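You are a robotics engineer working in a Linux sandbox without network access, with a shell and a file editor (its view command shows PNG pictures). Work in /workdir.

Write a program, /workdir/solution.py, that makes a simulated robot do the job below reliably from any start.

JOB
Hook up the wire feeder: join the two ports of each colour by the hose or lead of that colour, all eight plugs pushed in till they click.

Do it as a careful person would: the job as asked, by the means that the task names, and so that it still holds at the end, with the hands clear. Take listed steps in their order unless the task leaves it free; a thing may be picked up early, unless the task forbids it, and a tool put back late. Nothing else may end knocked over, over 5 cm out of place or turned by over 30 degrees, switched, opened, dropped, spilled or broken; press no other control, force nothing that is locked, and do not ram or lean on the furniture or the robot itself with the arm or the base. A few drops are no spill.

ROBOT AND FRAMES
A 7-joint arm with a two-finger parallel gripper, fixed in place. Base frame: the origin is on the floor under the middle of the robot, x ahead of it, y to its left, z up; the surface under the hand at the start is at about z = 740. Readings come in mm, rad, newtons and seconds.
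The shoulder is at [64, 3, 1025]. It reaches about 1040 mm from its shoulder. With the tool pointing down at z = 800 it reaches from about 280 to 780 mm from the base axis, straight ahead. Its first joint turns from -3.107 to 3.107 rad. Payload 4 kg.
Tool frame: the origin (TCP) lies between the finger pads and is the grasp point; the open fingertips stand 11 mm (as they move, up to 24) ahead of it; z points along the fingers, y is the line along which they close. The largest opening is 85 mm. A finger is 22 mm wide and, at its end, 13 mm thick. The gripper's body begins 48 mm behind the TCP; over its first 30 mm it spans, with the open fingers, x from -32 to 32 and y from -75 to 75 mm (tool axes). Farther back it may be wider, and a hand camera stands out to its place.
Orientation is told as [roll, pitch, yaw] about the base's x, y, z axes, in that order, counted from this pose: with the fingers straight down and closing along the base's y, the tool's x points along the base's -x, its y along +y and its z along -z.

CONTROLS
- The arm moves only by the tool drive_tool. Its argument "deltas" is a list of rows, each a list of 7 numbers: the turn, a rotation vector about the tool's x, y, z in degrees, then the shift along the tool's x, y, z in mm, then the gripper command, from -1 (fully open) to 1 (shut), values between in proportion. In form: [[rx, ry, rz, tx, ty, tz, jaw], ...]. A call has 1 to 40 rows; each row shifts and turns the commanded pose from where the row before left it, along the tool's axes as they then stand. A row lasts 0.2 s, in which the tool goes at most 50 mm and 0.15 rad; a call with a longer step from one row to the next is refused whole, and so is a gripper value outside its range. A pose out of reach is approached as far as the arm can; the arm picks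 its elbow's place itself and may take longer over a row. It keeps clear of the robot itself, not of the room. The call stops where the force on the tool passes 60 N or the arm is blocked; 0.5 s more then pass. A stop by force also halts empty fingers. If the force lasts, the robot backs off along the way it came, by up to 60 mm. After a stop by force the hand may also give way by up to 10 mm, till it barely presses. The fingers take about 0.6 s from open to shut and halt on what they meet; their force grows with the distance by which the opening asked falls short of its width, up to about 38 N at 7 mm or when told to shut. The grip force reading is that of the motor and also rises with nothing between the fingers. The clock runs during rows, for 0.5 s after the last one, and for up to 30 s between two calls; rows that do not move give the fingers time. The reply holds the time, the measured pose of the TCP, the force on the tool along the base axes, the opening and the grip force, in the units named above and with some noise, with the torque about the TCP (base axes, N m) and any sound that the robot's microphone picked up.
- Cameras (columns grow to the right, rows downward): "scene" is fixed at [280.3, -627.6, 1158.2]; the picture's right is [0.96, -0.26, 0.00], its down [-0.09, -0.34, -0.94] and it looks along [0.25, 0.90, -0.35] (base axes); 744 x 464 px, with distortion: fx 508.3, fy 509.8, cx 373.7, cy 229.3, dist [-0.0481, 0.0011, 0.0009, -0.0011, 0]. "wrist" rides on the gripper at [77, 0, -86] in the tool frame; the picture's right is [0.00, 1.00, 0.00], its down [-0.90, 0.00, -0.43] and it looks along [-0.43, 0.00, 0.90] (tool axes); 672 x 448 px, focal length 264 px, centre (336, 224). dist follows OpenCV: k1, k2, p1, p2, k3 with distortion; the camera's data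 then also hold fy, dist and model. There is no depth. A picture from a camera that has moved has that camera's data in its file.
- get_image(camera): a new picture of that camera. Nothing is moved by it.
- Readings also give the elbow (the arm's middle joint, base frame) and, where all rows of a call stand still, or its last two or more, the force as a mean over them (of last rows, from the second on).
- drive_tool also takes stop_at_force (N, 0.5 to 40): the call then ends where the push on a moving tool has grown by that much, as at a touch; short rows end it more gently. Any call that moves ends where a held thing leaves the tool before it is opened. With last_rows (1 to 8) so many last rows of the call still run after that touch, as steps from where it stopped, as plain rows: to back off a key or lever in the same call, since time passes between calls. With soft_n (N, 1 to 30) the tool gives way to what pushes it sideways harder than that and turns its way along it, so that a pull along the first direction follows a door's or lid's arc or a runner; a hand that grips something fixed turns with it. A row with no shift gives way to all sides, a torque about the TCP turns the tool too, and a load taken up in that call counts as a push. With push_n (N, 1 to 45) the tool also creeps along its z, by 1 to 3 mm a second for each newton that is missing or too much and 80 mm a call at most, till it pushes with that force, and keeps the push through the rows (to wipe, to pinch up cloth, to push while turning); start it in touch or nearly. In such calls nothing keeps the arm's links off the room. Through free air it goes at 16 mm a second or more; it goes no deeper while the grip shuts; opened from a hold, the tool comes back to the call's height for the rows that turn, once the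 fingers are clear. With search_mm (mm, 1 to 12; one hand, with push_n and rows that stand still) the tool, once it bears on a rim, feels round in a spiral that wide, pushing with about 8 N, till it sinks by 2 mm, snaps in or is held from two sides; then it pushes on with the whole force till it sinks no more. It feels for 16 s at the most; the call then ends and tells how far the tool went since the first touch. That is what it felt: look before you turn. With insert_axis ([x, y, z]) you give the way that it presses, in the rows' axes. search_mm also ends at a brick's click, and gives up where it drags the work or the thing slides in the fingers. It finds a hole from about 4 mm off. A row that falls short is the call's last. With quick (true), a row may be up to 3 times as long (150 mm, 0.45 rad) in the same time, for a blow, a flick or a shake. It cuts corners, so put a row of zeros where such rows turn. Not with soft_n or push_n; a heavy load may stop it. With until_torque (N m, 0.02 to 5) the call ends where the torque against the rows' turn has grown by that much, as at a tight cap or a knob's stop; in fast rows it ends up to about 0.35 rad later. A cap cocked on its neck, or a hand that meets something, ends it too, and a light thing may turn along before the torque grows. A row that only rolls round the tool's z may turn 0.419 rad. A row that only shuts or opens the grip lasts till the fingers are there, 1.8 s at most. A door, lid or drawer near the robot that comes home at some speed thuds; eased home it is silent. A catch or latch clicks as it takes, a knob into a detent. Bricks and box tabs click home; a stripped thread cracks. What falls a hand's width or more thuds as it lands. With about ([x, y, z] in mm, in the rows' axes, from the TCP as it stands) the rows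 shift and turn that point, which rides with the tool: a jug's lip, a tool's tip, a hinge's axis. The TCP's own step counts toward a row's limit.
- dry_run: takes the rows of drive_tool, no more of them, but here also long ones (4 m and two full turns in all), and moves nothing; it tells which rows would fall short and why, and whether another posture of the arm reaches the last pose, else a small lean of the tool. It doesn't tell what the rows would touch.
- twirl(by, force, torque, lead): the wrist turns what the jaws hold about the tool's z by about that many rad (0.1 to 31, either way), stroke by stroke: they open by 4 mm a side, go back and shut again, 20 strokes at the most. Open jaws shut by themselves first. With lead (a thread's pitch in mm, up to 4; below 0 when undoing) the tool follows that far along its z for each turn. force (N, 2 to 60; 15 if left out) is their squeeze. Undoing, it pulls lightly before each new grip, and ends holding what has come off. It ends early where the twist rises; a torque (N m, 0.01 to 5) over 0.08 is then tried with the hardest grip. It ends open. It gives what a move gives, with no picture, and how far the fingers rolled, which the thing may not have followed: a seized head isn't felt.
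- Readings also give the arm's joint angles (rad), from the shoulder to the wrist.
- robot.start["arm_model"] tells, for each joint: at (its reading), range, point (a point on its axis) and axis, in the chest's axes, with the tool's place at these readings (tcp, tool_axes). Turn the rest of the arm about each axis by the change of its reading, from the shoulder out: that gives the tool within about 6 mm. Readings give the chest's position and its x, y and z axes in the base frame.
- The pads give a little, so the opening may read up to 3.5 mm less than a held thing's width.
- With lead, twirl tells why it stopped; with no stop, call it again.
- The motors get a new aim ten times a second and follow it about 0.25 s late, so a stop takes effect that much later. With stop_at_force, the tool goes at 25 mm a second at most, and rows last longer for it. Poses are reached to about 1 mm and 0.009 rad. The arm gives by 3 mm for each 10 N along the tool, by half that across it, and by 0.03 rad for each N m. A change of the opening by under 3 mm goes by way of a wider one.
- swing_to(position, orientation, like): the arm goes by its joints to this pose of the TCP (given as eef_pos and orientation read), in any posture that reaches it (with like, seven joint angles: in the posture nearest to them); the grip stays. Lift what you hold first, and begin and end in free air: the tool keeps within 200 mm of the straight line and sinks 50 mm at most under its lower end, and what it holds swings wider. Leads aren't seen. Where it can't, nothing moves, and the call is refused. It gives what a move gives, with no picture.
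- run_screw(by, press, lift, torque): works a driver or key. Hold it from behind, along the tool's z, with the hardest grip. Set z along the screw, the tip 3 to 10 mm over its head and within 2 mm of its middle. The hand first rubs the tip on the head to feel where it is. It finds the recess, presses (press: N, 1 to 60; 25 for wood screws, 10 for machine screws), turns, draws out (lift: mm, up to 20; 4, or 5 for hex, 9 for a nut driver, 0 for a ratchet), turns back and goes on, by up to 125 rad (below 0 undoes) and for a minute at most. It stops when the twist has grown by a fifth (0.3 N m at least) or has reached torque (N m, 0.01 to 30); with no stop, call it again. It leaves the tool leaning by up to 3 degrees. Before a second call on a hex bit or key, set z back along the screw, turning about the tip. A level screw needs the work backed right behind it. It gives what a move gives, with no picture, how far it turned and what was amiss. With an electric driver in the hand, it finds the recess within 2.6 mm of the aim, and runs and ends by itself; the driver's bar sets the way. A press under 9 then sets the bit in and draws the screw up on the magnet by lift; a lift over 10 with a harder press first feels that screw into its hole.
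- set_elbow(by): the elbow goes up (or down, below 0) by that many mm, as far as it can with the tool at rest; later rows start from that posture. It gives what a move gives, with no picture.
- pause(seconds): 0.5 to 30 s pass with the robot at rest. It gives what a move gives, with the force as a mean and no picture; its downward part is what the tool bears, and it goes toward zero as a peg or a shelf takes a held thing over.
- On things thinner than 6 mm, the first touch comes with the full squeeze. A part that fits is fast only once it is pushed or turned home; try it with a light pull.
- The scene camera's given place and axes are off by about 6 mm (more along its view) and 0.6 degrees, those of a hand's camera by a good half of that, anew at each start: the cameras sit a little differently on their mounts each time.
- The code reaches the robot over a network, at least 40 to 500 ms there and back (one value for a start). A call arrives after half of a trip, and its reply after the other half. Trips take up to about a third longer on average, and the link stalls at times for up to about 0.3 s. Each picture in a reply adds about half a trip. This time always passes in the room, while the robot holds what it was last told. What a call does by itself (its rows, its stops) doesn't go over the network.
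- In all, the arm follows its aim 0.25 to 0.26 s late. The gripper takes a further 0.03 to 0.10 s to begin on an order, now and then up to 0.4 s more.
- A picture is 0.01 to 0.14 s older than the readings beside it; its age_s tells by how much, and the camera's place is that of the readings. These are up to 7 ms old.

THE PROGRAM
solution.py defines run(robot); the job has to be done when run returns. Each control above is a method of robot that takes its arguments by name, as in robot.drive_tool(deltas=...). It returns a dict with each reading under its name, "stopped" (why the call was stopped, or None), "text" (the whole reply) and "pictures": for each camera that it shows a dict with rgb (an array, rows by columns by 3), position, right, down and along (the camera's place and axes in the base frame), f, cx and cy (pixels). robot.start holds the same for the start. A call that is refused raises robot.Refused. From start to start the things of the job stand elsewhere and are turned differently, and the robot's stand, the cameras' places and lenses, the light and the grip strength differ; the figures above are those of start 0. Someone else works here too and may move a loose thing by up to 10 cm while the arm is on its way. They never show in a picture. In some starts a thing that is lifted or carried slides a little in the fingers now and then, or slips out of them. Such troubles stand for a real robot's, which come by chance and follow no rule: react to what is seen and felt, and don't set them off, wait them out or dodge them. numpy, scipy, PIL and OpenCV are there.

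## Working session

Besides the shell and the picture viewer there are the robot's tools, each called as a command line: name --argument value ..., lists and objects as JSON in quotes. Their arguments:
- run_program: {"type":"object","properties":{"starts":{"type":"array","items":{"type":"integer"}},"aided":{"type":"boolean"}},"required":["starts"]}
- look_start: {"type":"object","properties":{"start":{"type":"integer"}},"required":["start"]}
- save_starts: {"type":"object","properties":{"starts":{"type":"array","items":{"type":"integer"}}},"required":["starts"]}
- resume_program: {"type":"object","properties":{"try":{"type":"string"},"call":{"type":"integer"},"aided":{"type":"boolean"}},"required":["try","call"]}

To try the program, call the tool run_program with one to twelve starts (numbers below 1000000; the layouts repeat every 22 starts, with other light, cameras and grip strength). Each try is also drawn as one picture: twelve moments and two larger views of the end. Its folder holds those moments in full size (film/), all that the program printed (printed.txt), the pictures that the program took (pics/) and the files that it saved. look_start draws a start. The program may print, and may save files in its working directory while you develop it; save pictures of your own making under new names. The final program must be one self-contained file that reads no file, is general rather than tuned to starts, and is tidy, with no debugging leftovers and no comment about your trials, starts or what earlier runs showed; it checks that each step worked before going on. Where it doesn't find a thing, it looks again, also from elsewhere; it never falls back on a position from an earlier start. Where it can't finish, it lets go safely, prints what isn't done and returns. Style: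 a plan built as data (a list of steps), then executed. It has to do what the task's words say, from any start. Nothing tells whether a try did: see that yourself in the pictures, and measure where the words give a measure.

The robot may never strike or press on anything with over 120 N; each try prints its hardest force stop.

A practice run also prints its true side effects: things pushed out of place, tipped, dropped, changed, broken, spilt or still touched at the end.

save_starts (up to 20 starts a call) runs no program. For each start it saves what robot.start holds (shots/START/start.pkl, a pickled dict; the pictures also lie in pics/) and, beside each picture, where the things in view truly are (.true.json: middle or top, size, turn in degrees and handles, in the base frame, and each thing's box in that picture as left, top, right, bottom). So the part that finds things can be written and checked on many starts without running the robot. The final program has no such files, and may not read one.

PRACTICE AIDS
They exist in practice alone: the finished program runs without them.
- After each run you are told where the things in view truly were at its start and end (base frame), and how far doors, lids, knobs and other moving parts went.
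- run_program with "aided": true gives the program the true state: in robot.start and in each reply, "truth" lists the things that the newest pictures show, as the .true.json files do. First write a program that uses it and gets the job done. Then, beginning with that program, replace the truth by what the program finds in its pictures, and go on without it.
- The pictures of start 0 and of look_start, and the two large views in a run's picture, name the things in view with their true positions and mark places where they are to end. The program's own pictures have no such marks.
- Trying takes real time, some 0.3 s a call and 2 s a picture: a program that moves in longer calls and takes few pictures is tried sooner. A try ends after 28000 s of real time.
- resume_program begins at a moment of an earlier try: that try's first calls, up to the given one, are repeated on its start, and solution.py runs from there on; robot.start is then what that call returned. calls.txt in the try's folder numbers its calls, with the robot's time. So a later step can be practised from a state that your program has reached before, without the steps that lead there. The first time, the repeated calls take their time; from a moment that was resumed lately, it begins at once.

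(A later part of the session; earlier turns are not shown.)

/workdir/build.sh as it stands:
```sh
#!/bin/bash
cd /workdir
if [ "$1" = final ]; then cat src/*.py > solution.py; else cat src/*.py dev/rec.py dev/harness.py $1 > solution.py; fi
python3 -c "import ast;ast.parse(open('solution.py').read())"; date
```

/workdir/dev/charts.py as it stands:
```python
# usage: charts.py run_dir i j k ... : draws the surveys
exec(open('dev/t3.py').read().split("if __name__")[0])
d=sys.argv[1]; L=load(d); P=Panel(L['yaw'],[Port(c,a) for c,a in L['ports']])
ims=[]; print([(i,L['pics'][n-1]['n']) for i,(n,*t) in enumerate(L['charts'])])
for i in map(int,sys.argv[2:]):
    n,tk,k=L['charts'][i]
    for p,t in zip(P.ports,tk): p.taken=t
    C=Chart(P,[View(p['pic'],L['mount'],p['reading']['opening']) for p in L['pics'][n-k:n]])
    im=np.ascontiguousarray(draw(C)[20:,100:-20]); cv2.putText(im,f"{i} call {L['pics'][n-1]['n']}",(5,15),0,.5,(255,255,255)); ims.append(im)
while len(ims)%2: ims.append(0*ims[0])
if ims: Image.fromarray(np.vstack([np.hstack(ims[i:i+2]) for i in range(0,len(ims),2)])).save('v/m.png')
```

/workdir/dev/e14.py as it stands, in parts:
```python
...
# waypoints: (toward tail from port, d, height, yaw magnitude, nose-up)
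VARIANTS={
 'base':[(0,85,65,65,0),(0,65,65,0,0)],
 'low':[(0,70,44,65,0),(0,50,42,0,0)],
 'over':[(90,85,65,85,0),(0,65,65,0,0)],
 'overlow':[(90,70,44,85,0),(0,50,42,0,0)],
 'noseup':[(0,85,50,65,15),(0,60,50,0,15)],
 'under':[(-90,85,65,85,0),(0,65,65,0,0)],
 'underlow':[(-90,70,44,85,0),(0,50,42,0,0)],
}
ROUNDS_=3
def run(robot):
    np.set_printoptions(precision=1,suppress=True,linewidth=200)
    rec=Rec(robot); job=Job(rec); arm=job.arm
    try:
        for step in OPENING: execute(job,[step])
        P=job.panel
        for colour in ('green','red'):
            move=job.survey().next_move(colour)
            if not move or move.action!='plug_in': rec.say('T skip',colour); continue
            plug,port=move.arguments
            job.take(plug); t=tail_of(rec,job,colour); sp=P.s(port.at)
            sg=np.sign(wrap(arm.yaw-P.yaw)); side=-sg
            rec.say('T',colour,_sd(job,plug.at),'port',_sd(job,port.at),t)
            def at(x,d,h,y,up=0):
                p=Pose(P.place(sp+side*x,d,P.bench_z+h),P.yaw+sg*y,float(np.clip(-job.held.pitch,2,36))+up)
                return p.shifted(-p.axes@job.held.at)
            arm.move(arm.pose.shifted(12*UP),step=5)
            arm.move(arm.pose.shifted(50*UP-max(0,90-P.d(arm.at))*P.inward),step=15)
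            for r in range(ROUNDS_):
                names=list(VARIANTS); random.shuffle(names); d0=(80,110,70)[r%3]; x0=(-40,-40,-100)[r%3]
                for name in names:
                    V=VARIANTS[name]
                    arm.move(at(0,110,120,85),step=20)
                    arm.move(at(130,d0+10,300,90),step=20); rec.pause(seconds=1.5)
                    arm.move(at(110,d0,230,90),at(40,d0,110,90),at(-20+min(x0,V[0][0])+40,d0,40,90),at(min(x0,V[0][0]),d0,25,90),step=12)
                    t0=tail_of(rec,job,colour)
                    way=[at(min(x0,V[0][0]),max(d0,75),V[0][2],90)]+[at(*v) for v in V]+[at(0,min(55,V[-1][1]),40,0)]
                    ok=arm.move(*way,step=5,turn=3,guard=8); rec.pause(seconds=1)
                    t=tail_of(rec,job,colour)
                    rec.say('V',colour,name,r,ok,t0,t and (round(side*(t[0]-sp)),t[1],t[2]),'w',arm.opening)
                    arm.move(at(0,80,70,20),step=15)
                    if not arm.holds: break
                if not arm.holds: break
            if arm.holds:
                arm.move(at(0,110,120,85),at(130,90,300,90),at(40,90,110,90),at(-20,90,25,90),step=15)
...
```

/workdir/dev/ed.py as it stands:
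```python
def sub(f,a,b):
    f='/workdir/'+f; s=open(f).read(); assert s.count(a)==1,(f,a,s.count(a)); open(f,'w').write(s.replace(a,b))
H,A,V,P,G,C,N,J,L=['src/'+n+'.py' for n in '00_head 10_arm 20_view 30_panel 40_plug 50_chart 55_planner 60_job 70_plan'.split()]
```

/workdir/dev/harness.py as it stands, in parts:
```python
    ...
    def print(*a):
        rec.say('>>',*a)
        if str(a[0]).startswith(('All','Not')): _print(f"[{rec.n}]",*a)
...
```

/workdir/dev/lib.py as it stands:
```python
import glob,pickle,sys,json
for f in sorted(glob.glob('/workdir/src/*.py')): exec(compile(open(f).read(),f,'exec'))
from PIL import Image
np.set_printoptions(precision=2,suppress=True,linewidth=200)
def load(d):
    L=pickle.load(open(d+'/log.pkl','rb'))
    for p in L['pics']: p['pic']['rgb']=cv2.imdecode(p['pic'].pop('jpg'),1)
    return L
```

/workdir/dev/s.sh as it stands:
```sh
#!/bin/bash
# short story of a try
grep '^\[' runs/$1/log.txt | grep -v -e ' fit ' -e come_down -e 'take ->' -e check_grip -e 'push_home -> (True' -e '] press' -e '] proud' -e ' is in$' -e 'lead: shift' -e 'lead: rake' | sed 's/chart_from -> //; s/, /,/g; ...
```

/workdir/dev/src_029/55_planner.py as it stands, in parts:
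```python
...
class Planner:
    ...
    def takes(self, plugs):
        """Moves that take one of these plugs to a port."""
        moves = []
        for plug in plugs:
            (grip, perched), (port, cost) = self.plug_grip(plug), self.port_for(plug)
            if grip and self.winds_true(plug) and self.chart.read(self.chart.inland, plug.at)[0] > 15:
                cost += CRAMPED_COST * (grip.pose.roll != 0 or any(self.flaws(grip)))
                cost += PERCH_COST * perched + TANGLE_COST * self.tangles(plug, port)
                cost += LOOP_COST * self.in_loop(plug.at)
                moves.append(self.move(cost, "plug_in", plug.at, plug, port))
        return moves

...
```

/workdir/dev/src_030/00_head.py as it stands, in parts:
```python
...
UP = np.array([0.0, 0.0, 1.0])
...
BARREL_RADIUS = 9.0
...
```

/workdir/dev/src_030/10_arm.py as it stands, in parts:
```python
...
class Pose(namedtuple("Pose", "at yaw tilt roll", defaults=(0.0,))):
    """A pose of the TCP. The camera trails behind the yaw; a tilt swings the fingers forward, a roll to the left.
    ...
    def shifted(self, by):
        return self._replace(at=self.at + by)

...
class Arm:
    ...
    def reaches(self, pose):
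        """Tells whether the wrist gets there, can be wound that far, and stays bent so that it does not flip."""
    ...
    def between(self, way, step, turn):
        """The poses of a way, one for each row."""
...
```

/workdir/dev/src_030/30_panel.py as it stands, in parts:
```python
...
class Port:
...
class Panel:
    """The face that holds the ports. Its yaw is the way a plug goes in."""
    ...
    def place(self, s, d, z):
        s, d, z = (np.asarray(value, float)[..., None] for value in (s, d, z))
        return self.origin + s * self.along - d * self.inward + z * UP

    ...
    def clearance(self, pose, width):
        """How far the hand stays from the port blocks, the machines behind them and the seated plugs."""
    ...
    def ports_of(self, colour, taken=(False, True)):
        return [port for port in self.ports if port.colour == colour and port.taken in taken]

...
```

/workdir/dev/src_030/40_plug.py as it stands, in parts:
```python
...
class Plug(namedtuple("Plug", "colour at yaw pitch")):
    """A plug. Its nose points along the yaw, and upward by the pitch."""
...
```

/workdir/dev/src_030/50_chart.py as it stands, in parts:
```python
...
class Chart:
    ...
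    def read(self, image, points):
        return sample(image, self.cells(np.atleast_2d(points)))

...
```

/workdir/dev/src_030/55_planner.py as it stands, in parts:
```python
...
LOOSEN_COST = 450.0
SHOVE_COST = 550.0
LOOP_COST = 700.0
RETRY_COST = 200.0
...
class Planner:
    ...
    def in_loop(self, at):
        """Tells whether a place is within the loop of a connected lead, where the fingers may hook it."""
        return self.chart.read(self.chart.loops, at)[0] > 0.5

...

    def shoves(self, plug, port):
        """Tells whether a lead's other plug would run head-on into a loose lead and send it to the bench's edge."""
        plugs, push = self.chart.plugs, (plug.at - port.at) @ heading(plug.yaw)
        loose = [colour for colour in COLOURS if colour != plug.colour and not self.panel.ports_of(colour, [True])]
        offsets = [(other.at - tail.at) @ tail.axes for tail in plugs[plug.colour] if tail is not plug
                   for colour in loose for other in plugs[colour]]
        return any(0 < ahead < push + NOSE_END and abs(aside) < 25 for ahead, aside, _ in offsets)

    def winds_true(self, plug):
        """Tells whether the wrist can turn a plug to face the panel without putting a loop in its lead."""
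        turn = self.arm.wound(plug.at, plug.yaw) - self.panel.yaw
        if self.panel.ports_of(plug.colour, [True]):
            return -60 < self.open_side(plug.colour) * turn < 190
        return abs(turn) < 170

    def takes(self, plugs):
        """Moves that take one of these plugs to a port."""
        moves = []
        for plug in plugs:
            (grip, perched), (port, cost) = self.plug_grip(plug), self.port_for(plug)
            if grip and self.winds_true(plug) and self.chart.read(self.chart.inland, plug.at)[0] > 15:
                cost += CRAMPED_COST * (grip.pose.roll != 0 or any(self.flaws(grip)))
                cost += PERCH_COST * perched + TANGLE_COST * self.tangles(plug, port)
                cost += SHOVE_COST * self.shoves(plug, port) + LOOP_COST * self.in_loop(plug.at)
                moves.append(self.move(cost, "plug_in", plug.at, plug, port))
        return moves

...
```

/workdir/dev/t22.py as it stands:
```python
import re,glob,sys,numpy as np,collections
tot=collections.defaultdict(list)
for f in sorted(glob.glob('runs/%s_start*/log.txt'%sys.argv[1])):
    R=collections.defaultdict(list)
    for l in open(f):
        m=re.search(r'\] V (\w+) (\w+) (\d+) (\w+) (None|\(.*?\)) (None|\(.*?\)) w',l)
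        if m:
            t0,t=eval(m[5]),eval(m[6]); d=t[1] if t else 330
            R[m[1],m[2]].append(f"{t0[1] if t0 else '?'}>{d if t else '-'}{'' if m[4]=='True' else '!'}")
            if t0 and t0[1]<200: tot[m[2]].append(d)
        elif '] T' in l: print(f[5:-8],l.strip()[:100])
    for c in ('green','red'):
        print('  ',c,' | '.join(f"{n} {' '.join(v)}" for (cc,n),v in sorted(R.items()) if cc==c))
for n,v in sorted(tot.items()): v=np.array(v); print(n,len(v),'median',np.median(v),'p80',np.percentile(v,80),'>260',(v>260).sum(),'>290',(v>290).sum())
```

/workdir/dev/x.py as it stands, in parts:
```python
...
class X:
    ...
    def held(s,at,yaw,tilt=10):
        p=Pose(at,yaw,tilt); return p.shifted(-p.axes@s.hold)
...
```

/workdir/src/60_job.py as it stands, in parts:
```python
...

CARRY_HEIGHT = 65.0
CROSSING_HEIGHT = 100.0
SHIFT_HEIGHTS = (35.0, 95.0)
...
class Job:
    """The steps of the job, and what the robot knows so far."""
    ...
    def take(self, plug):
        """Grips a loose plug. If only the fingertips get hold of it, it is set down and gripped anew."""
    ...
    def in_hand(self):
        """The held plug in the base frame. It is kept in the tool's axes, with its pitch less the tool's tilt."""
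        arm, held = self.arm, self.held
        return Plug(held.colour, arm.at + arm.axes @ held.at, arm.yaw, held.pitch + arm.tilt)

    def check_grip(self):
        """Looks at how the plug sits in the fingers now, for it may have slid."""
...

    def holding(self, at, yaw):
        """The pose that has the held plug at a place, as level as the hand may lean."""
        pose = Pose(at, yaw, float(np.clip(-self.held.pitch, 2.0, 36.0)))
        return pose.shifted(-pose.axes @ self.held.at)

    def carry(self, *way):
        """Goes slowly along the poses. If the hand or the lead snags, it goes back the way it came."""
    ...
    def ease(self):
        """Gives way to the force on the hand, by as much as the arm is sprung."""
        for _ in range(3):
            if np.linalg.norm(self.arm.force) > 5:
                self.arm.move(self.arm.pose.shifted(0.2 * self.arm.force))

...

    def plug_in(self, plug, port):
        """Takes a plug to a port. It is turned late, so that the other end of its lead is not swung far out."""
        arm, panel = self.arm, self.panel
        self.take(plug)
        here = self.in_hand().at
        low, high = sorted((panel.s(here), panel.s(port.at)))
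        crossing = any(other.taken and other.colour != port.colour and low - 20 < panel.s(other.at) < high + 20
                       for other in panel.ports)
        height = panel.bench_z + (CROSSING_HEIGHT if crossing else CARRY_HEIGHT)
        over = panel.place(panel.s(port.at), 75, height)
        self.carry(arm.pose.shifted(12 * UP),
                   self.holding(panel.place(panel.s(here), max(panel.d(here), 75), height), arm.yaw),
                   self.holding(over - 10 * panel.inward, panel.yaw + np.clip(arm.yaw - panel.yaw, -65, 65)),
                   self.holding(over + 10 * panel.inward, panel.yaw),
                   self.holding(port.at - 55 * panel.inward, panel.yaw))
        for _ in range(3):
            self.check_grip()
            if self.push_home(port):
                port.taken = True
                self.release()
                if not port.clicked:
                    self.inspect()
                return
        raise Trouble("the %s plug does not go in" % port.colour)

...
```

```bash
cd /workdir && python3 - <<'EOF'
s=open('dev/e14.py').read()
a=s.index("VARIANTS={"); b=s.index("ROUNDS_=3")
s=s[:a]+"""VARIANTS={
 'base':[(0,85,65,65,0),(0,65,65,0,0)],
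 'ln15':[(0,70,44,65,15),(0,48,42,0,15)],
 'ln25':[(0,70,44,65,24),(0,48,42,0,24)],
 'oln15':[(70,70,44,85,15),(0,48,42,0,15)],
 'vl10':[(0,70,30,65,10),(0,48,30,0,10)],
}
"""+s[b:]
s=s.replace("for colour in ('green','red'):","for colour in ('green',):").replace("ROUNDS_=3","ROUNDS_=4").replace("(80,110,70)[r%3]","(80,110,70,90)[r%4]").replace("(-40,-40,-100)[r%3]","(-40,-40,-100,0)[r%4]")
s=s.replace("[at(0,min(55,V[-1][1]),40,0)]","[at(0,min(55,V[-1][1]),40,0)]+[at(0,42,40,0)]")
open('dev/e14.py','w').write(s)
EOF
./build.sh dev/e14.py
```

```text
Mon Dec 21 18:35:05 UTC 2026
```

run_program --starts '[216,14,8,5,16,17]' --aided true

```text
start 216: the program ran to its end; ended at 729 s after 242 calls; force stops 0; side effects: none; picture: runs/034_start216/film.png
truly, at the start (base frame, mm): red water hose middle [627.0, 450.0, 744.0]; red hose plug middle [666.0, 607.0, 749.0], turned -12.0 degrees; red hose plug middle [597.0, 290.0, 749.0], turned 168.0 degrees; blue water hose middle [510.0, 472.0, 744.0]; blue hose plug middle [521.0, 665.0, 749.0], turned 2.0 degrees; blue hose plug middle [533.0, 280.0, 749.0], turned -178.0 degrees; green gas hose middle [575.0, -5.0, 744.0]; green hose plug middle [571.0, 157.0, 749.0], turned 3.0 degrees; green hose plug middle [588.0, -168.0, 749.0], turned -177.0 degrees; yellow control lead middle [444.0, -7.0, 744.0]; yellow plug middle [502.0, 178.0, 749.0], turned -13.0 degrees; yellow plug middle [418.0, -198.0, 749.0], turned 167.0 degrees
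truly, at the end (base frame, mm): red water hose middle [627.0, 450.0, 744.0]; red hose plug middle [666.0, 607.0, 749.0], turned -12.0 degrees; red hose plug middle [597.0, 290.0, 749.0], turned 168.0 degrees; blue water hose middle [510.0, 472.0, 744.0]; blue hose plug middle [521.0, 665.0, 749.0], turned 2.0 degrees; blue hose plug middle [533.0, 280.0, 749.0], turned -178.0 degrees; green gas hose middle [555.0, -20.0, 745.0]; green hose plug middle [561.0, 142.0, 749.0], turned -8.0 degrees; green hose plug middle [557.0, -183.0, 749.0], turned 174.0 degrees; yellow control lead middle [423.0, -17.0, 744.0]; yellow plug middle [497.0, 163.0, 749.0], turned -14.0 degrees; yellow plug middle [364.0, -202.0, 749.0], turned 156.0 degrees

start 14: the program ran to its end; ended at 764 s after 245 calls; force stops 0; side effects: none; picture: runs/034_start14/film.png
truly, at the start (base frame, mm): red water hose middle [586.0, 373.0, 744.0]; red hose plug middle [611.0, 534.0, 749.0], turned -7.0 degrees; red hose plug middle [570.0, 211.0, 749.0], turned 173.0 degrees; blue water hose middle [474.0, 468.0, 744.0]; blue hose plug middle [502.0, 659.0, 749.0], turned -4.0 degrees; blue hose plug middle [478.0, 275.0, 749.0], turned 176.0 degrees; green gas hose middle [527.0, 0.0, 744.0]; green hose plug middle [470.0, 153.0, 749.0], turned 22.0 degrees; green hose plug middle [592.0, -149.0, 749.0], turned -158.0 degrees; yellow control lead middle [601.0, -63.0, 744.0]; yellow plug middle [626.0, 128.0, 749.0], turned -3.0 degrees; yellow plug middle [607.0, -257.0, 749.0], turned 177.0 degrees
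truly, at the end (base frame, mm): red water hose middle [646.0, 651.0, 744.0]; red hose plug middle [678.0, 810.0, 749.0], turned -10.0 degrees; red hose plug middle [620.0, 490.0, 749.0], turned 169.0 degrees; blue water hose middle [474.0, 468.0, 744.0]; blue hose plug middle [502.0, 659.0, 749.0], turned -4.0 degrees; blue hose plug middle [478.0, 275.0, 749.0], turned 176.0 degrees; green gas hose middle [566.0, -25.0, 744.0]; green hose plug middle [562.0, 137.0, 749.0], turned 1.0 degrees; yellow control lead middle [606.0, -69.0, 744.0]; yellow plug middle [624.0, 124.0, 749.0], turned 0.0 degrees; yellow plug middle [612.0, -263.0, 749.0], turned 177.0 degrees

start 8: the program ran to its end; ended at 711 s after 243 calls; force stops 0; side effects: none; picture: runs/034_start8/film.png
truly, at the start (base frame, mm): red water hose middle [614.0, 376.0, 744.0]; red hose plug middle [664.0, 531.0, 749.0], turned -16.0 degrees; red hose plug middle [573.0, 219.0, 749.0], turned 164.0 degrees; blue water hose middle [401.0, 331.0, 744.0]; blue hose plug middle [425.0, 523.0, 749.0], turned -2.0 degrees; blue hose plug middle [410.0, 138.0, 749.0], turned 178.0 degrees; green gas hose middle [486.0, 4.0, 744.0]; green hose plug middle [491.0, 166.0, 749.0], turned 0.0 degrees; green hose plug middle [491.0, -159.0, 749.0], turned 180.0 degrees; yellow control lead middle [620.0, -15.0, 744.0]; yellow plug middle [623.0, 178.0, 749.0], turned 4.0 degrees; yellow plug middle [649.0, -206.0, 749.0], turned -176.0 degrees
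truly, at the end (base frame, mm): red water hose middle [724.0, 665.0, 744.0]; red hose plug middle [660.0, 516.0, 749.0], turned 155.0 degrees; blue water hose middle [401.0, 331.0, 744.0]; blue hose plug middle [425.0, 523.0, 749.0], turned -2.0 degrees; blue hose plug middle [410.0, 138.0, 749.0], turned 178.0 degrees; green gas hose middle [569.0, -21.0, 744.0]; green hose plug middle [559.0, 141.0, 749.0], turned 1.0 degrees; green hose plug middle [601.0, -180.0, 749.0], turned -168.0 degrees; yellow control lead middle [622.0, -15.0, 744.0]; yellow plug middle [622.0, 178.0, 749.0], turned 3.0 degrees; yellow plug middle [658.0, -204.0, 749.0], turned -174.0 degrees

start 5: the program ran to its end; ended at 814 s after 245 calls; force stops 0; side effects: none; picture: runs/034_start5/film.png
truly, at the start (base frame, mm): red water hose middle [579.0, 393.0, 744.0]; red hose plug middle [597.0, 554.0, 749.0], turned -4.0 degrees; red hose plug middle [571.0, 230.0, 749.0], turned 176.0 degrees; blue water hose middle [424.0, 337.0, 744.0]; blue hose plug middle [478.0, 522.0, 749.0], turned -11.0 degrees; blue hose plug middle [402.0, 145.0, 749.0], turned 169.0 degrees; green gas hose middle [600.0, -13.0, 744.0]; green hose plug middle [583.0, 149.0, 749.0], turned 8.0 degrees; green hose plug middle [626.0, -173.0, 749.0], turned -172.0 degrees; yellow control lead middle [449.0, 35.0, 744.0]; yellow plug middle [514.0, 217.0, 749.0], turned -15.0 degrees; yellow plug middle [416.0, -155.0, 749.0], turned 165.0 degrees
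truly, at the end (base frame, mm): red water hose middle [622.0, 650.0, 744.0]; red hose plug middle [647.0, 811.0, 749.0], turned -7.0 degrees; red hose plug middle [605.0, 488.0, 749.0], turned 172.0 degrees; blue water hose middle [424.0, 337.0, 744.0]; blue hose plug middle [478.0, 522.0, 749.0], turned -11.0 degrees; blue hose plug middle [402.0, 145.0, 749.0], turned 169.0 degrees; green gas hose middle [557.0, -52.0, 744.0]; green hose plug middle [563.0, 111.0, 749.0], turned -4.0 degrees; green hose plug middle [552.0, -214.0, 749.0], turned 172.0 degrees; yellow control lead middle [424.0, -25.0, 744.0]; yellow plug middle [484.0, 159.0, 749.0], turned -11.0 degrees; yellow plug middle [380.0, -215.0, 749.0], turned 160.0 degrees

start 16: the program ran to its end; ended at 692 s after 244 calls; force stops 0; side effects: hu yellow lead a on the floor; hu yellow lead b on the floor; picture: runs/034_start16/film.png
truly, at the start (base frame, mm): red water hose middle [347.0, 406.0, 744.0]; red hose plug middle [227.0, 516.0, 749.0], turned 49.0 degrees; red hose plug middle [473.0, 303.0, 749.0], turned -131.0 degrees; blue water hose middle [251.0, 271.0, 744.0]; blue hose plug middle [100.0, 391.0, 749.0], turned 57.0 degrees; blue hose plug middle [421.0, 179.0, 749.0], turned -124.0 degrees; green gas hose middle [643.0, 120.0, 744.0]; green hose plug middle [522.0, 230.0, 749.0], turned 49.0 degrees; green hose plug middle [768.0, 18.0, 749.0], turned -131.0 degrees; yellow control lead middle [446.0, 40.0, 744.0]; yellow plug middle [334.0, 197.0, 749.0], turned 40.0 degrees; yellow plug middle [583.0, -97.0, 749.0], turned -140.0 degrees
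truly, at the end (base frame, mm): red water hose middle [347.0, 406.0, 744.0]; red hose plug middle [227.0, 516.0, 749.0], turned 49.0 degrees; red hose plug middle [473.0, 304.0, 749.0], turned -131.0 degrees; blue water hose middle [251.0, 271.0, 744.0]; blue hose plug middle [100.0, 391.0, 749.0], turned 57.0 degrees; blue hose plug middle [421.0, 179.0, 749.0], turned -124.0 degrees; green gas hose middle [603.0, 79.0, 744.0]; green hose plug middle [514.0, 215.0, 749.0], turned 40.0 degrees; green hose plug middle [684.0, -63.0, 749.0], turned -156.0 degrees

start 17: the program ran to its end; ended at 749 s after 242 calls; force stops 0; side effects: none; picture: runs/034_start17/film.png
truly, at the start (base frame, mm): red water hose middle [341.0, 478.0, 744.0]; red hose plug middle [237.0, 602.0, 749.0], turned 42.0 degrees; red hose plug middle [453.0, 359.0, 749.0], turned -138.0 degrees; blue water hose middle [286.0, 417.0, 744.0]; blue hose plug middle [180.0, 578.0, 749.0], turned 38.0 degrees; blue hose plug middle [418.0, 275.0, 749.0], turned -142.0 degrees; green gas hose middle [511.0, 127.0, 744.0]; green hose plug middle [378.0, 219.0, 749.0], turned 57.0 degrees; green hose plug middle [650.0, 42.0, 749.0], turned -123.0 degrees; yellow control lead middle [673.0, 65.0, 744.0]; yellow plug middle [517.0, 178.0, 749.0], turned 59.0 degrees; yellow plug middle [846.0, -21.0, 749.0], turned -121.0 degrees
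truly, at the end (base frame, mm): red water hose middle [341.0, 478.0, 744.0]; red hose plug middle [237.0, 602.0, 749.0], turned 42.0 degrees; red hose plug middle [453.0, 359.0, 749.0], turned -138.0 degrees; blue water hose middle [286.0, 417.0, 744.0]; blue hose plug middle [180.0, 578.0, 749.0], turned 38.0 degrees; blue hose plug middle [418.0, 275.0, 749.0], turned -142.0 degrees; green gas hose middle [631.0, 98.0, 744.0]; green hose plug middle [513.0, 210.0, 749.0], turned 45.0 degrees; green hose plug middle [756.0, -7.0, 749.0], turned -133.0 degrees; yellow control lead middle [707.0, -91.0, 744.0]; yellow plug middle [531.0, -27.0, 749.0], turned 66.0 degrees; yellow plug middle [894.0, -75.0, 749.0], turned -83.0 degrees
```

```bash
cd /workdir && python3 dev/t22.py 034
```

```text
034_start14 [39 82s] T green (-53, 180, 749.8) port (-86, 0, 780.8) (-348, 60, 749, -68, 0)
   green base 102>324 120>324 81>281 ?>324 | ln15 ?>224 ?>227 92>199 ?>202 | ln25 96>218 ?>211 97>- ?>- | oln15 103>224 142>- 99>- ?>- | vl10 ?>- 141>- 103>- ?>-
   red 
034_start16 [38 67s] T green (-63, 69, 748.6) port (-86, 0, 779.6) (-380, 46, 749, -86, 0)
   green base 97>284 114>341 82>341 116>323 | ln15 100>240 120>322 84>322 150>323 | ln25 111>322 126>302 97>294 100>323 | oln15 93>215 128>323 81>322 148>323 | vl10 101>150 121>322 73>244 145>172
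   red 
034_start17 [36 84s] T green (31, 178, 749.0) port (-86, 0, 780.0) (-279, 112, 749, -78, 0)
   green base 105>341 123>286 82>185 131>174 | ln15 109>231 121>148 105>118 133>157 | ln25 108>134 126>132 108>138 117>140 | oln15 107>142 120>167 90>166 128>164 | vl10 68>263 150>188 98>160 131>156
   red 
034_start216 [36 72s] T green (-49, 80, 749.7) port (-86, 0, 780.7) (-367, 64, 749, -87, 0)
   green base 176>216 110>221 39>225 116>235 | ln15 94>218 127>135 49>65 119>126 | ln25 106>126 121>131 59>68 141>129 | oln15 113>152 128>164 51>93 86>115 | vl10 174>215 136>170 65>99 67>101
   red 
034_start5 [39 95s] T green (-58, 68, 749.5) port (-86, 0, 780.5) (-401, 18, 749, -82, 0)
   green base 97>211 122>185 76>232 98>206 | ln15 111>158 121>153 74>149 117>150 | ln25 109>163 134>161 69>136 111>189 | oln15 104>218 115>230 84>234 123>232 | vl10 109>216 119>202 75>146 124>158
   red 
034_start8 [37 69s] T green (-40, 161, 749.6) port (-86, 0, 780.6) (-358, 162, 749, -90, 0)
   green base 98>337 107>323 96>323 109>323 | ln15 118>227 84>234 73>280 129>268 | ln25 91>323 124>323 100>323 105>323 | oln15 97>250 93>214 88>236 99>323 | vl10 145>325 122>158 72>323 100>323
   red 
base 23 median 284.0 p80 324.0 >260 13 >290 10
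ln15 21 median 199.0 p80 268.0 >260 5 >290 3
ln25 22 median 176.0 p80 323.0 >260 9 >290 9
oln15 23 median 224.0 p80 322.6 >260 6 >290 6
vl10 22 median 195.0 p80 322.8 >260 7 >290 6
```

```bash
cd /workdir && cat > dev/t23.py <<'EOF'
import re,glob,numpy as np
for f in sorted(glob.glob('runs/034_start*/log.txt')):
    q=[(float(m[2]),eval(m[1])) for m in re.finditer(r' o(\[.*?\]) .* q6=(\S+)',open(f).read())][12:]
    a=np.array([x for x,_ in q]); t=np.array([o[1] for _,o in q])
    print(f,len(a),'max q6',a.max(),'n>-.4',(a>-.4).sum(), [ (round(x,2),o) for x,o in sorted(q,key=lambda e:-e[0])[:3]])
EOF
python3 dev/t23.py; cat dev/t16.py | head -20; cat dev/t5.py
```

```text
runs/034_start14/log.txt 178 max q6 -0.609 n>-.4 0 [(-0.61, [0.2, -26.9, 50.0]), (-0.63, [0.0, -19.6, -0.2]), (-0.75, [-0.1, -12.3, -0.1])]
runs/034_start16/log.txt 177 max q6 -0.089 n>-.4 4 [(-0.09, [-0.2, -26.4, 45.0]), (-0.11, [-0.2, -26.2, 45.2]), (-0.12, [-0.1, -25.9, 45.3])]
runs/034_start17/log.txt 175 max q6 0.141 n>-.4 9 [(0.14, [-0.3, -33.1, 44.9]), (0.14, [-0.1, -33.1, 44.8]), (0.13, [0.0, -33.1, 44.8])]
runs/034_start216/log.txt 175 max q6 -0.799 n>-.4 0 [(-0.8, [-0.2, -12.1, 0.4]), (-0.8, [-0.2, -12.2, 0.4]), (-0.81, [0.1, -12.0, 19.8])]
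runs/034_start5/log.txt 178 max q6 -0.789 n>-.4 0 [(-0.79, [-0.2, -12.6, -0.1]), (-0.86, [0.0, -19.6, 52.8]), (-0.89, [-0.1, -28.7, 29.8])]
runs/034_start8/log.txt 176 max q6 -0.703 n>-.4 0 [(-0.7, [-0.4, -19.3, 0.3]), (-0.76, [0.2, -11.8, 0.2]), (-0.76, [0.1, -11.8, 0.2])]
import re,glob,numpy as np,sys
exec(open('src/00_head.py').read()+open('src/10_arm.py').read())
sh=np.array([64,3,1025.])
def bend(pose):
    f=pose.axes[:,2]; w=pose.at-WRIST_LENGTH*f-sh; s=np.linalg.norm(w)
    fa=np.arccos(min(1,(s*s+FOREARM**2-UPPER_ARM**2)/(2*s*FOREARM)))
    return np.degrees(np.arccos(f@w/s)-fa)
for f in sorted(glob.glob(sys.argv[1]+'/log.txt')):
    out=[]; prev=None
    for l in open(f):
        m=re.match(r"\s+(\d+) [\d.]+ (\w+) .*? p\[(.*?)\] o\[(.*?)\] .* q6=(\S+) q7=(\S+)",l)
        if not m or m[2]=='swing': continue
        at=np.array(eval(m[3])); o=eval(m[4]); 
        p,r,y=Rotation.from_euler('xyz',o,degrees=True).as_euler('yxz',degrees=True)
        pose=Pose(at,y,-p,r); q6=float(m[5])
        mid=min(bend(prev.towards(pose._replace(yaw=prev.yaw+wrap(pose.yaw-prev.yaw)),s)) for s in np.linspace(0,1,9)) if prev else 99
        if q6>-0.33 or mid<3: out.append(f"{m[1]}:q6={q6:.2f},b={bend(pose):.0f},mid={mid:.0f},t={-p:.0f}")
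        prev=pose
    if out: print(f[5:-8],len(out),' '.join(out[:7]))
# offline: planner on logged charts
exec(open('dev/lib.py').read())
import time
class R: start=pickle.load(open('shots/0/start.pkl','rb'))
arm=Arm(R)
def charts(d):
    L=load(d); P=Panel(L['yaw'],[Port(c,a) for c,a in L['ports']])
    def get(i):
        n,tk,k=L['charts'][i]
        for p,t in zip(P.ports,tk): p.taken=t
        return P,[View(p['pic'],L['mount'],p['reading']['opening']) for p in L['pics'][n-k:n]]
    return L,get
def sd(P,at): return (round(float(P.s(at))),round(float(P.d(at))))
def show(P,m):
    if not m: return None
    x=''
    if m.action=='shift': c,sp,g,t=m.arguments; x=(round(g.pose.yaw-P.yaw),g.pose.tilt,g.width,sd(P,t.at),round(t.yaw-P.yaw))
    if m.action=='plug_in': g,pe=pl.plug_grip(m.arguments[0]); x=(g.pose.tilt,g.width,g.pose.roll,pe,pe and (lambda a: a is not None and sd(P,a))(pl.bare_place(m.arguments[0]._replace(yaw=g.pose.yaw),g.pose.tilt)))
    return round(m.cost),m.action,sd(P,m.at),x
if __name__=='__main__':
  for a in sys.argv[1:]:
    d,i=a.split(':'); L,get=charts('runs/'+d); P,V=get(int(i)); pl=Planner(arm,Chart(P,V),[])
    print(a,[int(has_plug(V,P,p)) for p in P.ports],[int(p.taken) for p in P.ports])
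    for c in COLOURS:
        if P.ports_of(c,[False]): t=time.time(); m=pl.next_move(c); print('  ',c,show(P,m),round(time.time()-t,1))
```

```bash
cd /workdir && python3 - <<'EOF'
exec(open('dev/ed.py').read())
s=open(N).read()
a=s.index("    def shoves(self"); b=s.index("    def winds_true")
s=s[:a]+s[b:]
s=s.replace("SHOVE_COST = 550.0\n","")
s=s.replace("                cost += SHOVE_COST * self.shoves(plug, port) + LOOP_COST * self.in_loop(plug.at)\n","                cost += LOOP_COST * self.in_loop(plug.at)\n")
open(N,'w').write(s)
sub(J,'''    def holding(self, at, yaw):
        """The pose that has the held plug at a place, as level as the hand may lean."""
        pose = Pose(at, yaw, float(np.clip(-self.held.pitch, 2.0, 36.0)))
''','''    def holding(self, at, yaw, pitch=0.0):
        """The pose that has the held plug at a place, as near to that pitch as the hand may lean."""
        pose = Pose(at, yaw, float(np.clip(pitch - self.held.pitch, 2.0, 36.0)))
''')
s=open(J).read()
a=s.index("    def plug_in(self"); b=s.index("        for _ in range(3):\n            self.check_grip()")
s=s[:a]+'''    def way_to(self, port):
        """The way of the held plug to a port. It turns late, so that the other end of its lead is not swung far out.

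        Where there is room, the first plug of a lead goes low and nose up: the bench then brakes its hose.
        """
        arm, panel, here, s = self.arm, self.panel, self.in_hand().at, self.panel.s(port.at)

        def way(height, d, pitch=0.0):
            z, slant = panel.bench_z + height, panel.yaw + np.clip(arm.yaw - panel.yaw, -65, 65)
            return [self.holding(panel.place(panel.s(here), max(panel.d(here), 75), z), arm.yaw),
                    self.holding(panel.place(s, d + 20, z), slant, pitch),
                    self.holding(panel.place(s, d, z), panel.yaw, pitch),
                    self.holding(port.at - min(d, 55) * panel.inward, panel.yaw)]

        low, high = sorted((panel.s(here), s))
        gaps = [(other.colour, max(low - panel.s(other.at), panel.s(other.at) - high))
                for other in panel.ports if other.taken]
        if all(colour != port.colour and gap > 90 for colour, gap in gaps):
            for poses in (way(LOW_HEIGHT, 50, pitch) for pitch in (15.0, 10.0, 5.0, 0.0)):
                if all(arm.reaches(pose) and panel.clearance(pose, 2 * BARREL_RADIUS) > 8 for pose in poses):
                    return poses
        crossing = any(colour != port.colour and gap < 20 for colour, gap in gaps)
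        return way(CROSSING_HEIGHT if crossing else CARRY_HEIGHT, 65)

    def plug_in(self, plug, port):
        """Takes a plug to a port and pushes it in."""
        self.take(plug)
        self.carry(self.arm.pose.shifted(12 * UP), *self.way_to(port))
'''+s[b:]
s=s.replace("CARRY_HEIGHT = 65.0\n","LOW_HEIGHT = 44.0\nCARRY_HEIGHT = 65.0\n")
open(J,'w').write(s)
EOF
cat > dev/t24.py <<'EOF'
exec(open('dev/lib.py').read())
class R: start=pickle.load(open('shots/0/start.pkl','rb'))
for run in ('030_start216','030_start204','030_start205'):
  L=load('runs/'+run); P=Panel(L['yaw'],[Port(c,a) for c,a in L['ports']]); print(run,round(P.yaw),P.origin.round())
  for col,i,sg in (('green',1,1),('green',0,-1),('red',0,-1),('red',1,1),('yellow',1,1),('blue',0,-1)):
    for tilt,yaw,d in ((12,90,70),(22,90,70),(12,125,50)):
        j=Job(R); j.panel=P; port=P.ports_of(col)[i]; j.held=Plug(col,np.array([0,0,17.]),0,-tilt)
        p=j.holding(P.place(P.s(port.at)+sg*40,d,749),P.yaw+sg*yaw); a=j.arm; a.at,a.axes,a.yaw,a.tilt,a.roll=p.at,p.axes,p.yaw,p.tilt,0
        w=j.way_to(port); ps=a.between([p.shifted(12*UP)]+w,5,3)
        print(' ',col,sg,tilt,yaw,'z',round(w[1].at[2]-740),'tilt',round(w[2].tilt),'clear',round(P.clearance(p,18)),[round(P.clearance(x,18)) for x in w],'min',round(min(P.clearance(x,18) for x in ps[8:])),'reach',all(a.reaches(x) for x in ps),end=' |')
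    print()
EOF
python3 dev/t24.py
```

```text
030_start216 0 [652. 199.   0.]
  green 1 12 90 z 61 tilt 22 clear 2 [20, 25, 35, 33] min 21 reach True |  green 1 22 90 z 61 tilt 22 clear 1 [20, 25, 35, 35] min 20 reach True |  green 1 12 125 z 82 tilt 12 clear -29 [-4, 41, 50, 38] min -15 reach True |
  green -1 12 90 z 61 tilt 22 clear 2 [20, 25, 35, 33] min 21 reach True |  green -1 22 90 z 61 tilt 22 clear 1 [20, 25, 35, 35] min 20 reach True |  green -1 12 125 z 82 tilt 12 clear -29 [-4, 41, 50, 38] min -15 reach True |
  red -1 12 90 z 60 tilt 27 clear 2 [20, 27, 35, 33] min 21 reach True |  red -1 22 90 z 59 tilt 32 clear 1 [20, 28, 35, 35] min 19 reach True |  red -1 12 125 z 82 tilt 12 clear -29 [-4, 41, 50, 38] min -15 reach False |
  red 1 12 90 z 60 tilt 27 clear 2 [20, 27, 35, 33] min 21 reach True |  red 1 22 90 z 59 tilt 32 clear 1 [20, 28, 35, 35] min 19 reach False |  red 1 12 125 z 82 tilt 12 clear -29 [-4, 41, 50, 38] min -15 reach True |
  yellow 1 12 90 z 61 tilt 22 clear 2 [20, 25, 35, 33] min 21 reach True |  yellow 1 22 90 z 61 tilt 22 clear 1 [20, 25, 35, 35] min 20 reach True |  yellow 1 12 125 z 82 tilt 12 clear -29 [-4, 41, 50, 38] min -15 reach True |
  blue -1 12 90 z 60 tilt 27 clear 2 [20, 27, 35, 33] min 21 reach True |  blue -1 22 90 z 60 tilt 27 clear 1 [20, 27, 35, 35] min 19 reach True |  blue -1 12 125 z 82 tilt 12 clear -29 [-4, 41, 50, 38] min -15 reach False |
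030_start204 45 [533. 319.   0.]
  green 1 12 90 z 60 tilt 22 clear 2 [20, 25, 35, 33] min 21 reach True |  green 1 22 90 z 60 tilt 22 clear 1 [20, 25, 35, 35] min 20 reach True |  green 1 12 125 z 82 tilt 12 clear -29 [-4, 41, 50, 38] min -15 reach True |
  green -1 12 90 z 59 tilt 27 clear 2 [20, 27, 35, 33] min 21 reach False |  green -1 22 90 z 59 tilt 27 clear 1 [20, 27, 35, 35] min 19 reach False |  green -1 12 125 z 82 tilt 12 clear -29 [-4, 41, 50, 38] min -15 reach True |
  red -1 12 90 z 61 tilt 17 clear 2 [20, 26, 35, 33] min 21 reach True |  red -1 22 90 z 81 tilt 22 clear 1 [23, 43, 50, 40] min 20 reach False |  red -1 12 125 z 82 tilt 12 clear -29 [-4, 41, 50, 38] min -15 reach True |
  red 1 12 90 z 61 tilt 17 clear 2 [20, 26, 35, 33] min 21 reach True |  red 1 22 90 z 81 tilt 22 clear 1 [23, 43, 50, 40] min 20 reach False |  red 1 12 125 z 82 tilt 12 clear -29 [-4, 41, 50, 38] min -15 reach True |
  yellow 1 12 90 z 60 tilt 22 clear 2 [20, 25, 35, 33] min 21 reach True |  yellow 1 22 90 z 60 tilt 22 clear 1 [20, 25, 35, 35] min 20 reach True |  yellow 1 12 125 z 82 tilt 12 clear -29 [-4, 41, 50, 38] min -15 reach True |
  blue -1 12 90 z 61 tilt 17 clear 2 [20, 26, 35, 33] min 21 reach True |  blue -1 22 90 z 81 tilt 22 clear 1 [23, 43, 50, 40] min 20 reach False |  blue -1 12 125 z 82 tilt 12 clear -29 [-4, 41, 50, 38] min -15 reach True |
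030_start205 0 [602. 198.   0.]
  green 1 12 90 z 61 tilt 17 clear 2 [20, 26, 35, 33] min 21 reach True |  green 1 22 90 z 82 tilt 22 clear 1 [23, 43, 50, 40] min 18 reach False |  green 1 12 125 z 82 tilt 12 clear -29 [-4, 41, 50, 38] min -15 reach True |
  green -1 12 90 z 61 tilt 17 clear 2 [20, 26, 35, 33] min 21 reach True |  green -1 22 90 z 82 tilt 22 clear 1 [23, 43, 50, 40] min 18 reach False |  green -1 12 125 z 82 tilt 12 clear -29 [-4, 41, 50, 38] min -15 reach True |
  red -1 12 90 z 60 tilt 27 clear 2 [20, 27, 35, 33] min 21 reach True |  red -1 22 90 z 60 tilt 27 clear 1 [20, 27, 35, 35] min 19 reach True |  red -1 12 125 z 82 tilt 12 clear -29 [-4, 41, 50, 38] min -15 reach False |
  red 1 12 90 z 60 tilt 27 clear 2 [20, 27, 35, 33] min 21 reach False |  red 1 22 90 z 60 tilt 27 clear 1 [20, 27, 35, 35] min 19 reach False |  red 1 12 125 z 82 tilt 12 clear -29 [-4, 41, 50, 38] min -15 reach True |
  yellow 1 12 90 z 61 tilt 22 clear 2 [20, 25, 35, 33] min 21 reach False |  yellow 1 22 90 z 61 tilt 22 clear 1 [20, 25, 35, 35] min 20 reach False |  yellow 1 12 125 z 82 tilt 12 clear -29 [-4, 41, 50, 38] min -15 reach True |
  blue -1 12 90 z 61 tilt 22 clear 2 [20, 25, 35, 33] min 21 reach True |  blue -1 22 90 z 61 tilt 22 clear 1 [20, 25, 35, 35] min 20 reach True |  blue -1 12 125 z 82 tilt 12 clear -29 [-4, 41, 50, 38] min -15 reach False |
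```

```bash
cd /workdir && python3 - <<'EOF'
exec(open('dev/ed.py').read())
sub(J,'''                if all(arm.reaches(pose) and panel.clearance(pose, 2 * BARREL_RADIUS) > 8 for pose in poses):
''','''                if (all(map(arm.reaches, arm.between(poses, 30, 10)))
                        and all(panel.clearance(pose, 2 * BARREL_RADIUS) > 8 for pose in poses)):
''')
EOF
dev/s.sh 030_start204 75 | grep -v -e measure -e hold
```

```text
[27 58s] r[(-66,209,-108),(226,99,66)] g[(-109,35,96),(-416,-19,-78)] b[(418,204,90),(44,208,-90)] y[(-333,-27,-66),(22,85,108)]
[27 58s] rake ((-153,31,743),(-153,20,766))
[44 87s] r[(226,99,66),(-66,209,-108)] g[(-402,-15,-60),(-101,31,78)] b[(418,204,90),(43,207,-90)] y[(-322,-14,-60),(20,89,90)]
[44 87s] plug_in ('green',(-402,-15,749),'->',(-159,0,780))
[75 153s] r[(226,99,66),(-65,209,-108)] g[(73,71,66)] b[(418,204,90),(45,208,-90)] y[(68,101,102),(-293,9,-72)]
[75 153s] shift ('green',(-46,125,766),-102,22.0,'->',(-85,168,766),-60)
[96 190s] r[(219,104,66),(-71,213,-108)] g[(44,155,78)] b[(418,204,90),(44,207,-90)] y[(-313,28,-60),(34,175,96)]
[96 190s] shift ('green',(-97,165,766),112,22.0,'->',(-51,120,766),75)
[116 228s] r[(220,104,66),(-71,213,-108)] g[(77,144,96)] b[(418,204,90),(44,207,-90)] y[(52,157,132),(-289,8,-90)]
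[116 228s] shift ('green',(-60,144,766),94,22.0,'->',(-47,125,766),90)
[135 263s] r[(220,104,66),(-71,214,-108)] g[(84,137,96)] b[(418,204,90),(44,208,-90)] y[(63,152,132),(-282,9,-84)]
[135 263s] shift ('green',(-76,126,766),-59,22.0,'->',(-91,140,766),-68)
[148 288s] >> connect: the green lead does not come to lie where its plug can be gripped
[156 298s] r[(220,104,60),(-71,213,-108)] g[(68,130,84)] b[(418,204,90),(44,208,-90)] y[(61,153,126),(-285,8,-78)]
[156 298s] shift ('green',(-52,146,766),77,22.0,'->',(-62,163,766),99)
[177 335s] r[(220,104,60),(-69,213,-102)] g[(62,140,78)] b[(418,204,90),(44,208,-90)] y[(54,163,120),(-290,11,-72)]
[177 335s] shift ('green',(-75,156,766),99,22.0,'->',(-58,145,766),87)
[196 370s] r[(219,104,60),(-69,212,-102)] g[(71,140,90)] b[(418,204,90),(44,208,-90)] y[(58,159,132),(-285,8,-72)]
[196 370s] shift ('green',(-69,148,766),99,22.0,'->',(-82,170,766),115)
[218 408s] r[(220,104,60),(-69,213,-102)] g[(60,158,90)] b[(418,204,90),(43,207,-90)] y[(47,177,126),(-289,6,-72)]
[218 408s] shift ('green',(-65,163,766),-81,22.0,'->',(-46,144,766),-95)
[240 445s] r[(221,104,60),(-69,215,-108)] g[(80,155,102)] b[(44,208,-90),(418,204,90)] y[(61,167,132),(-276,12,-78)]
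[240 445s] shift ('green',(-30,146,766),-95,20.0,'->',(-44,165,766),-85)
[261 482s] r[(221,105,60),(-70,214,-102)] g[(64,157,90)] b[(418,204,90),(45,208,-90)] y[(60,178,126),(-277,10,-78)]
[261 482s] shift ('green',(-82,153,766),111,22.0,'->',(-100,178,766),131)
[274 510s] >> connect: the green lead does not come to lie where its plug can be gripped
[282 521s] r[(221,105,60),(-69,213,-102)] g[(44,174,84)] b[(418,204,90),(42,225,-96)] y[(-288,36,-60),(49,203,108)]
[282 521s] shift ('green',(-87,174,766),-65,22.0,'->',(-41,116,766),-115)
[304 560s] r[(226,112,72),(-67,221,-114)] g[(75,98,72)] b[(418,204,90),(42,223,-96)] y[(70,161,138),(-277,33,-84)]
[304 560s] plug_in ('green',(75,98,749),'->',(-86,0,780))
[331 615s] r[(226,111,72),(-67,219,-114)] b[(419,204,90),(43,243,-102)] y[(3,216,120),(-314,15,-54)]
[331 615s] plug_in ('red',(226,111,749),'->',(166,0,780))
[360 666s] r[(-43,205,-108)] b[(418,204,90),(42,243,-102)] y[(-307,15,-54),(15,208,108)]
[360 666s] plug_in ('red',(-43,205,749),'->',(88,0,780))
[373 688s] regrip (-4,156,749)
[392 728s] b[(420,204,90),(43,245,-108)] y[(-292,46,-66),(59,130,90)]
[392 728s] plug_in ('yellow',(59,130,749),'->',(-28,0,780))
[419 779s] b[(418,204,90),(43,245,-108)] y[(-314,95,-78)]
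[419 779s] plug_in ('yellow',(-314,95,749),'->',(-239,0,780))
[445 829s] b[(419,204,90),(43,247,-108)]
[445 829s] plug_in ('blue',(43,247,749),'->',(30,0,780))
[474 884s] b[(273,236,108)]
[474 884s] plug_in ('blue',(273,236,749),'->',(226,0,780))
[503 942s] >> All eight plugs are in.
```

```bash
cd /workdir && python3 dev/charts.py runs/030_start204 0 2 3 4 5 8 12 13
```

```text
[(0, 27), (1, 44), (2, 75), (3, 96), (4, 116), (5, 135), (6, 156), (7, 177), (8, 196), (9, 218), (10, 240), (11, 261), (12, 282), (13, 304), (14, 331), (15, 360), (16, 392), (17, 419), (18, 445), (19, 474)]
```

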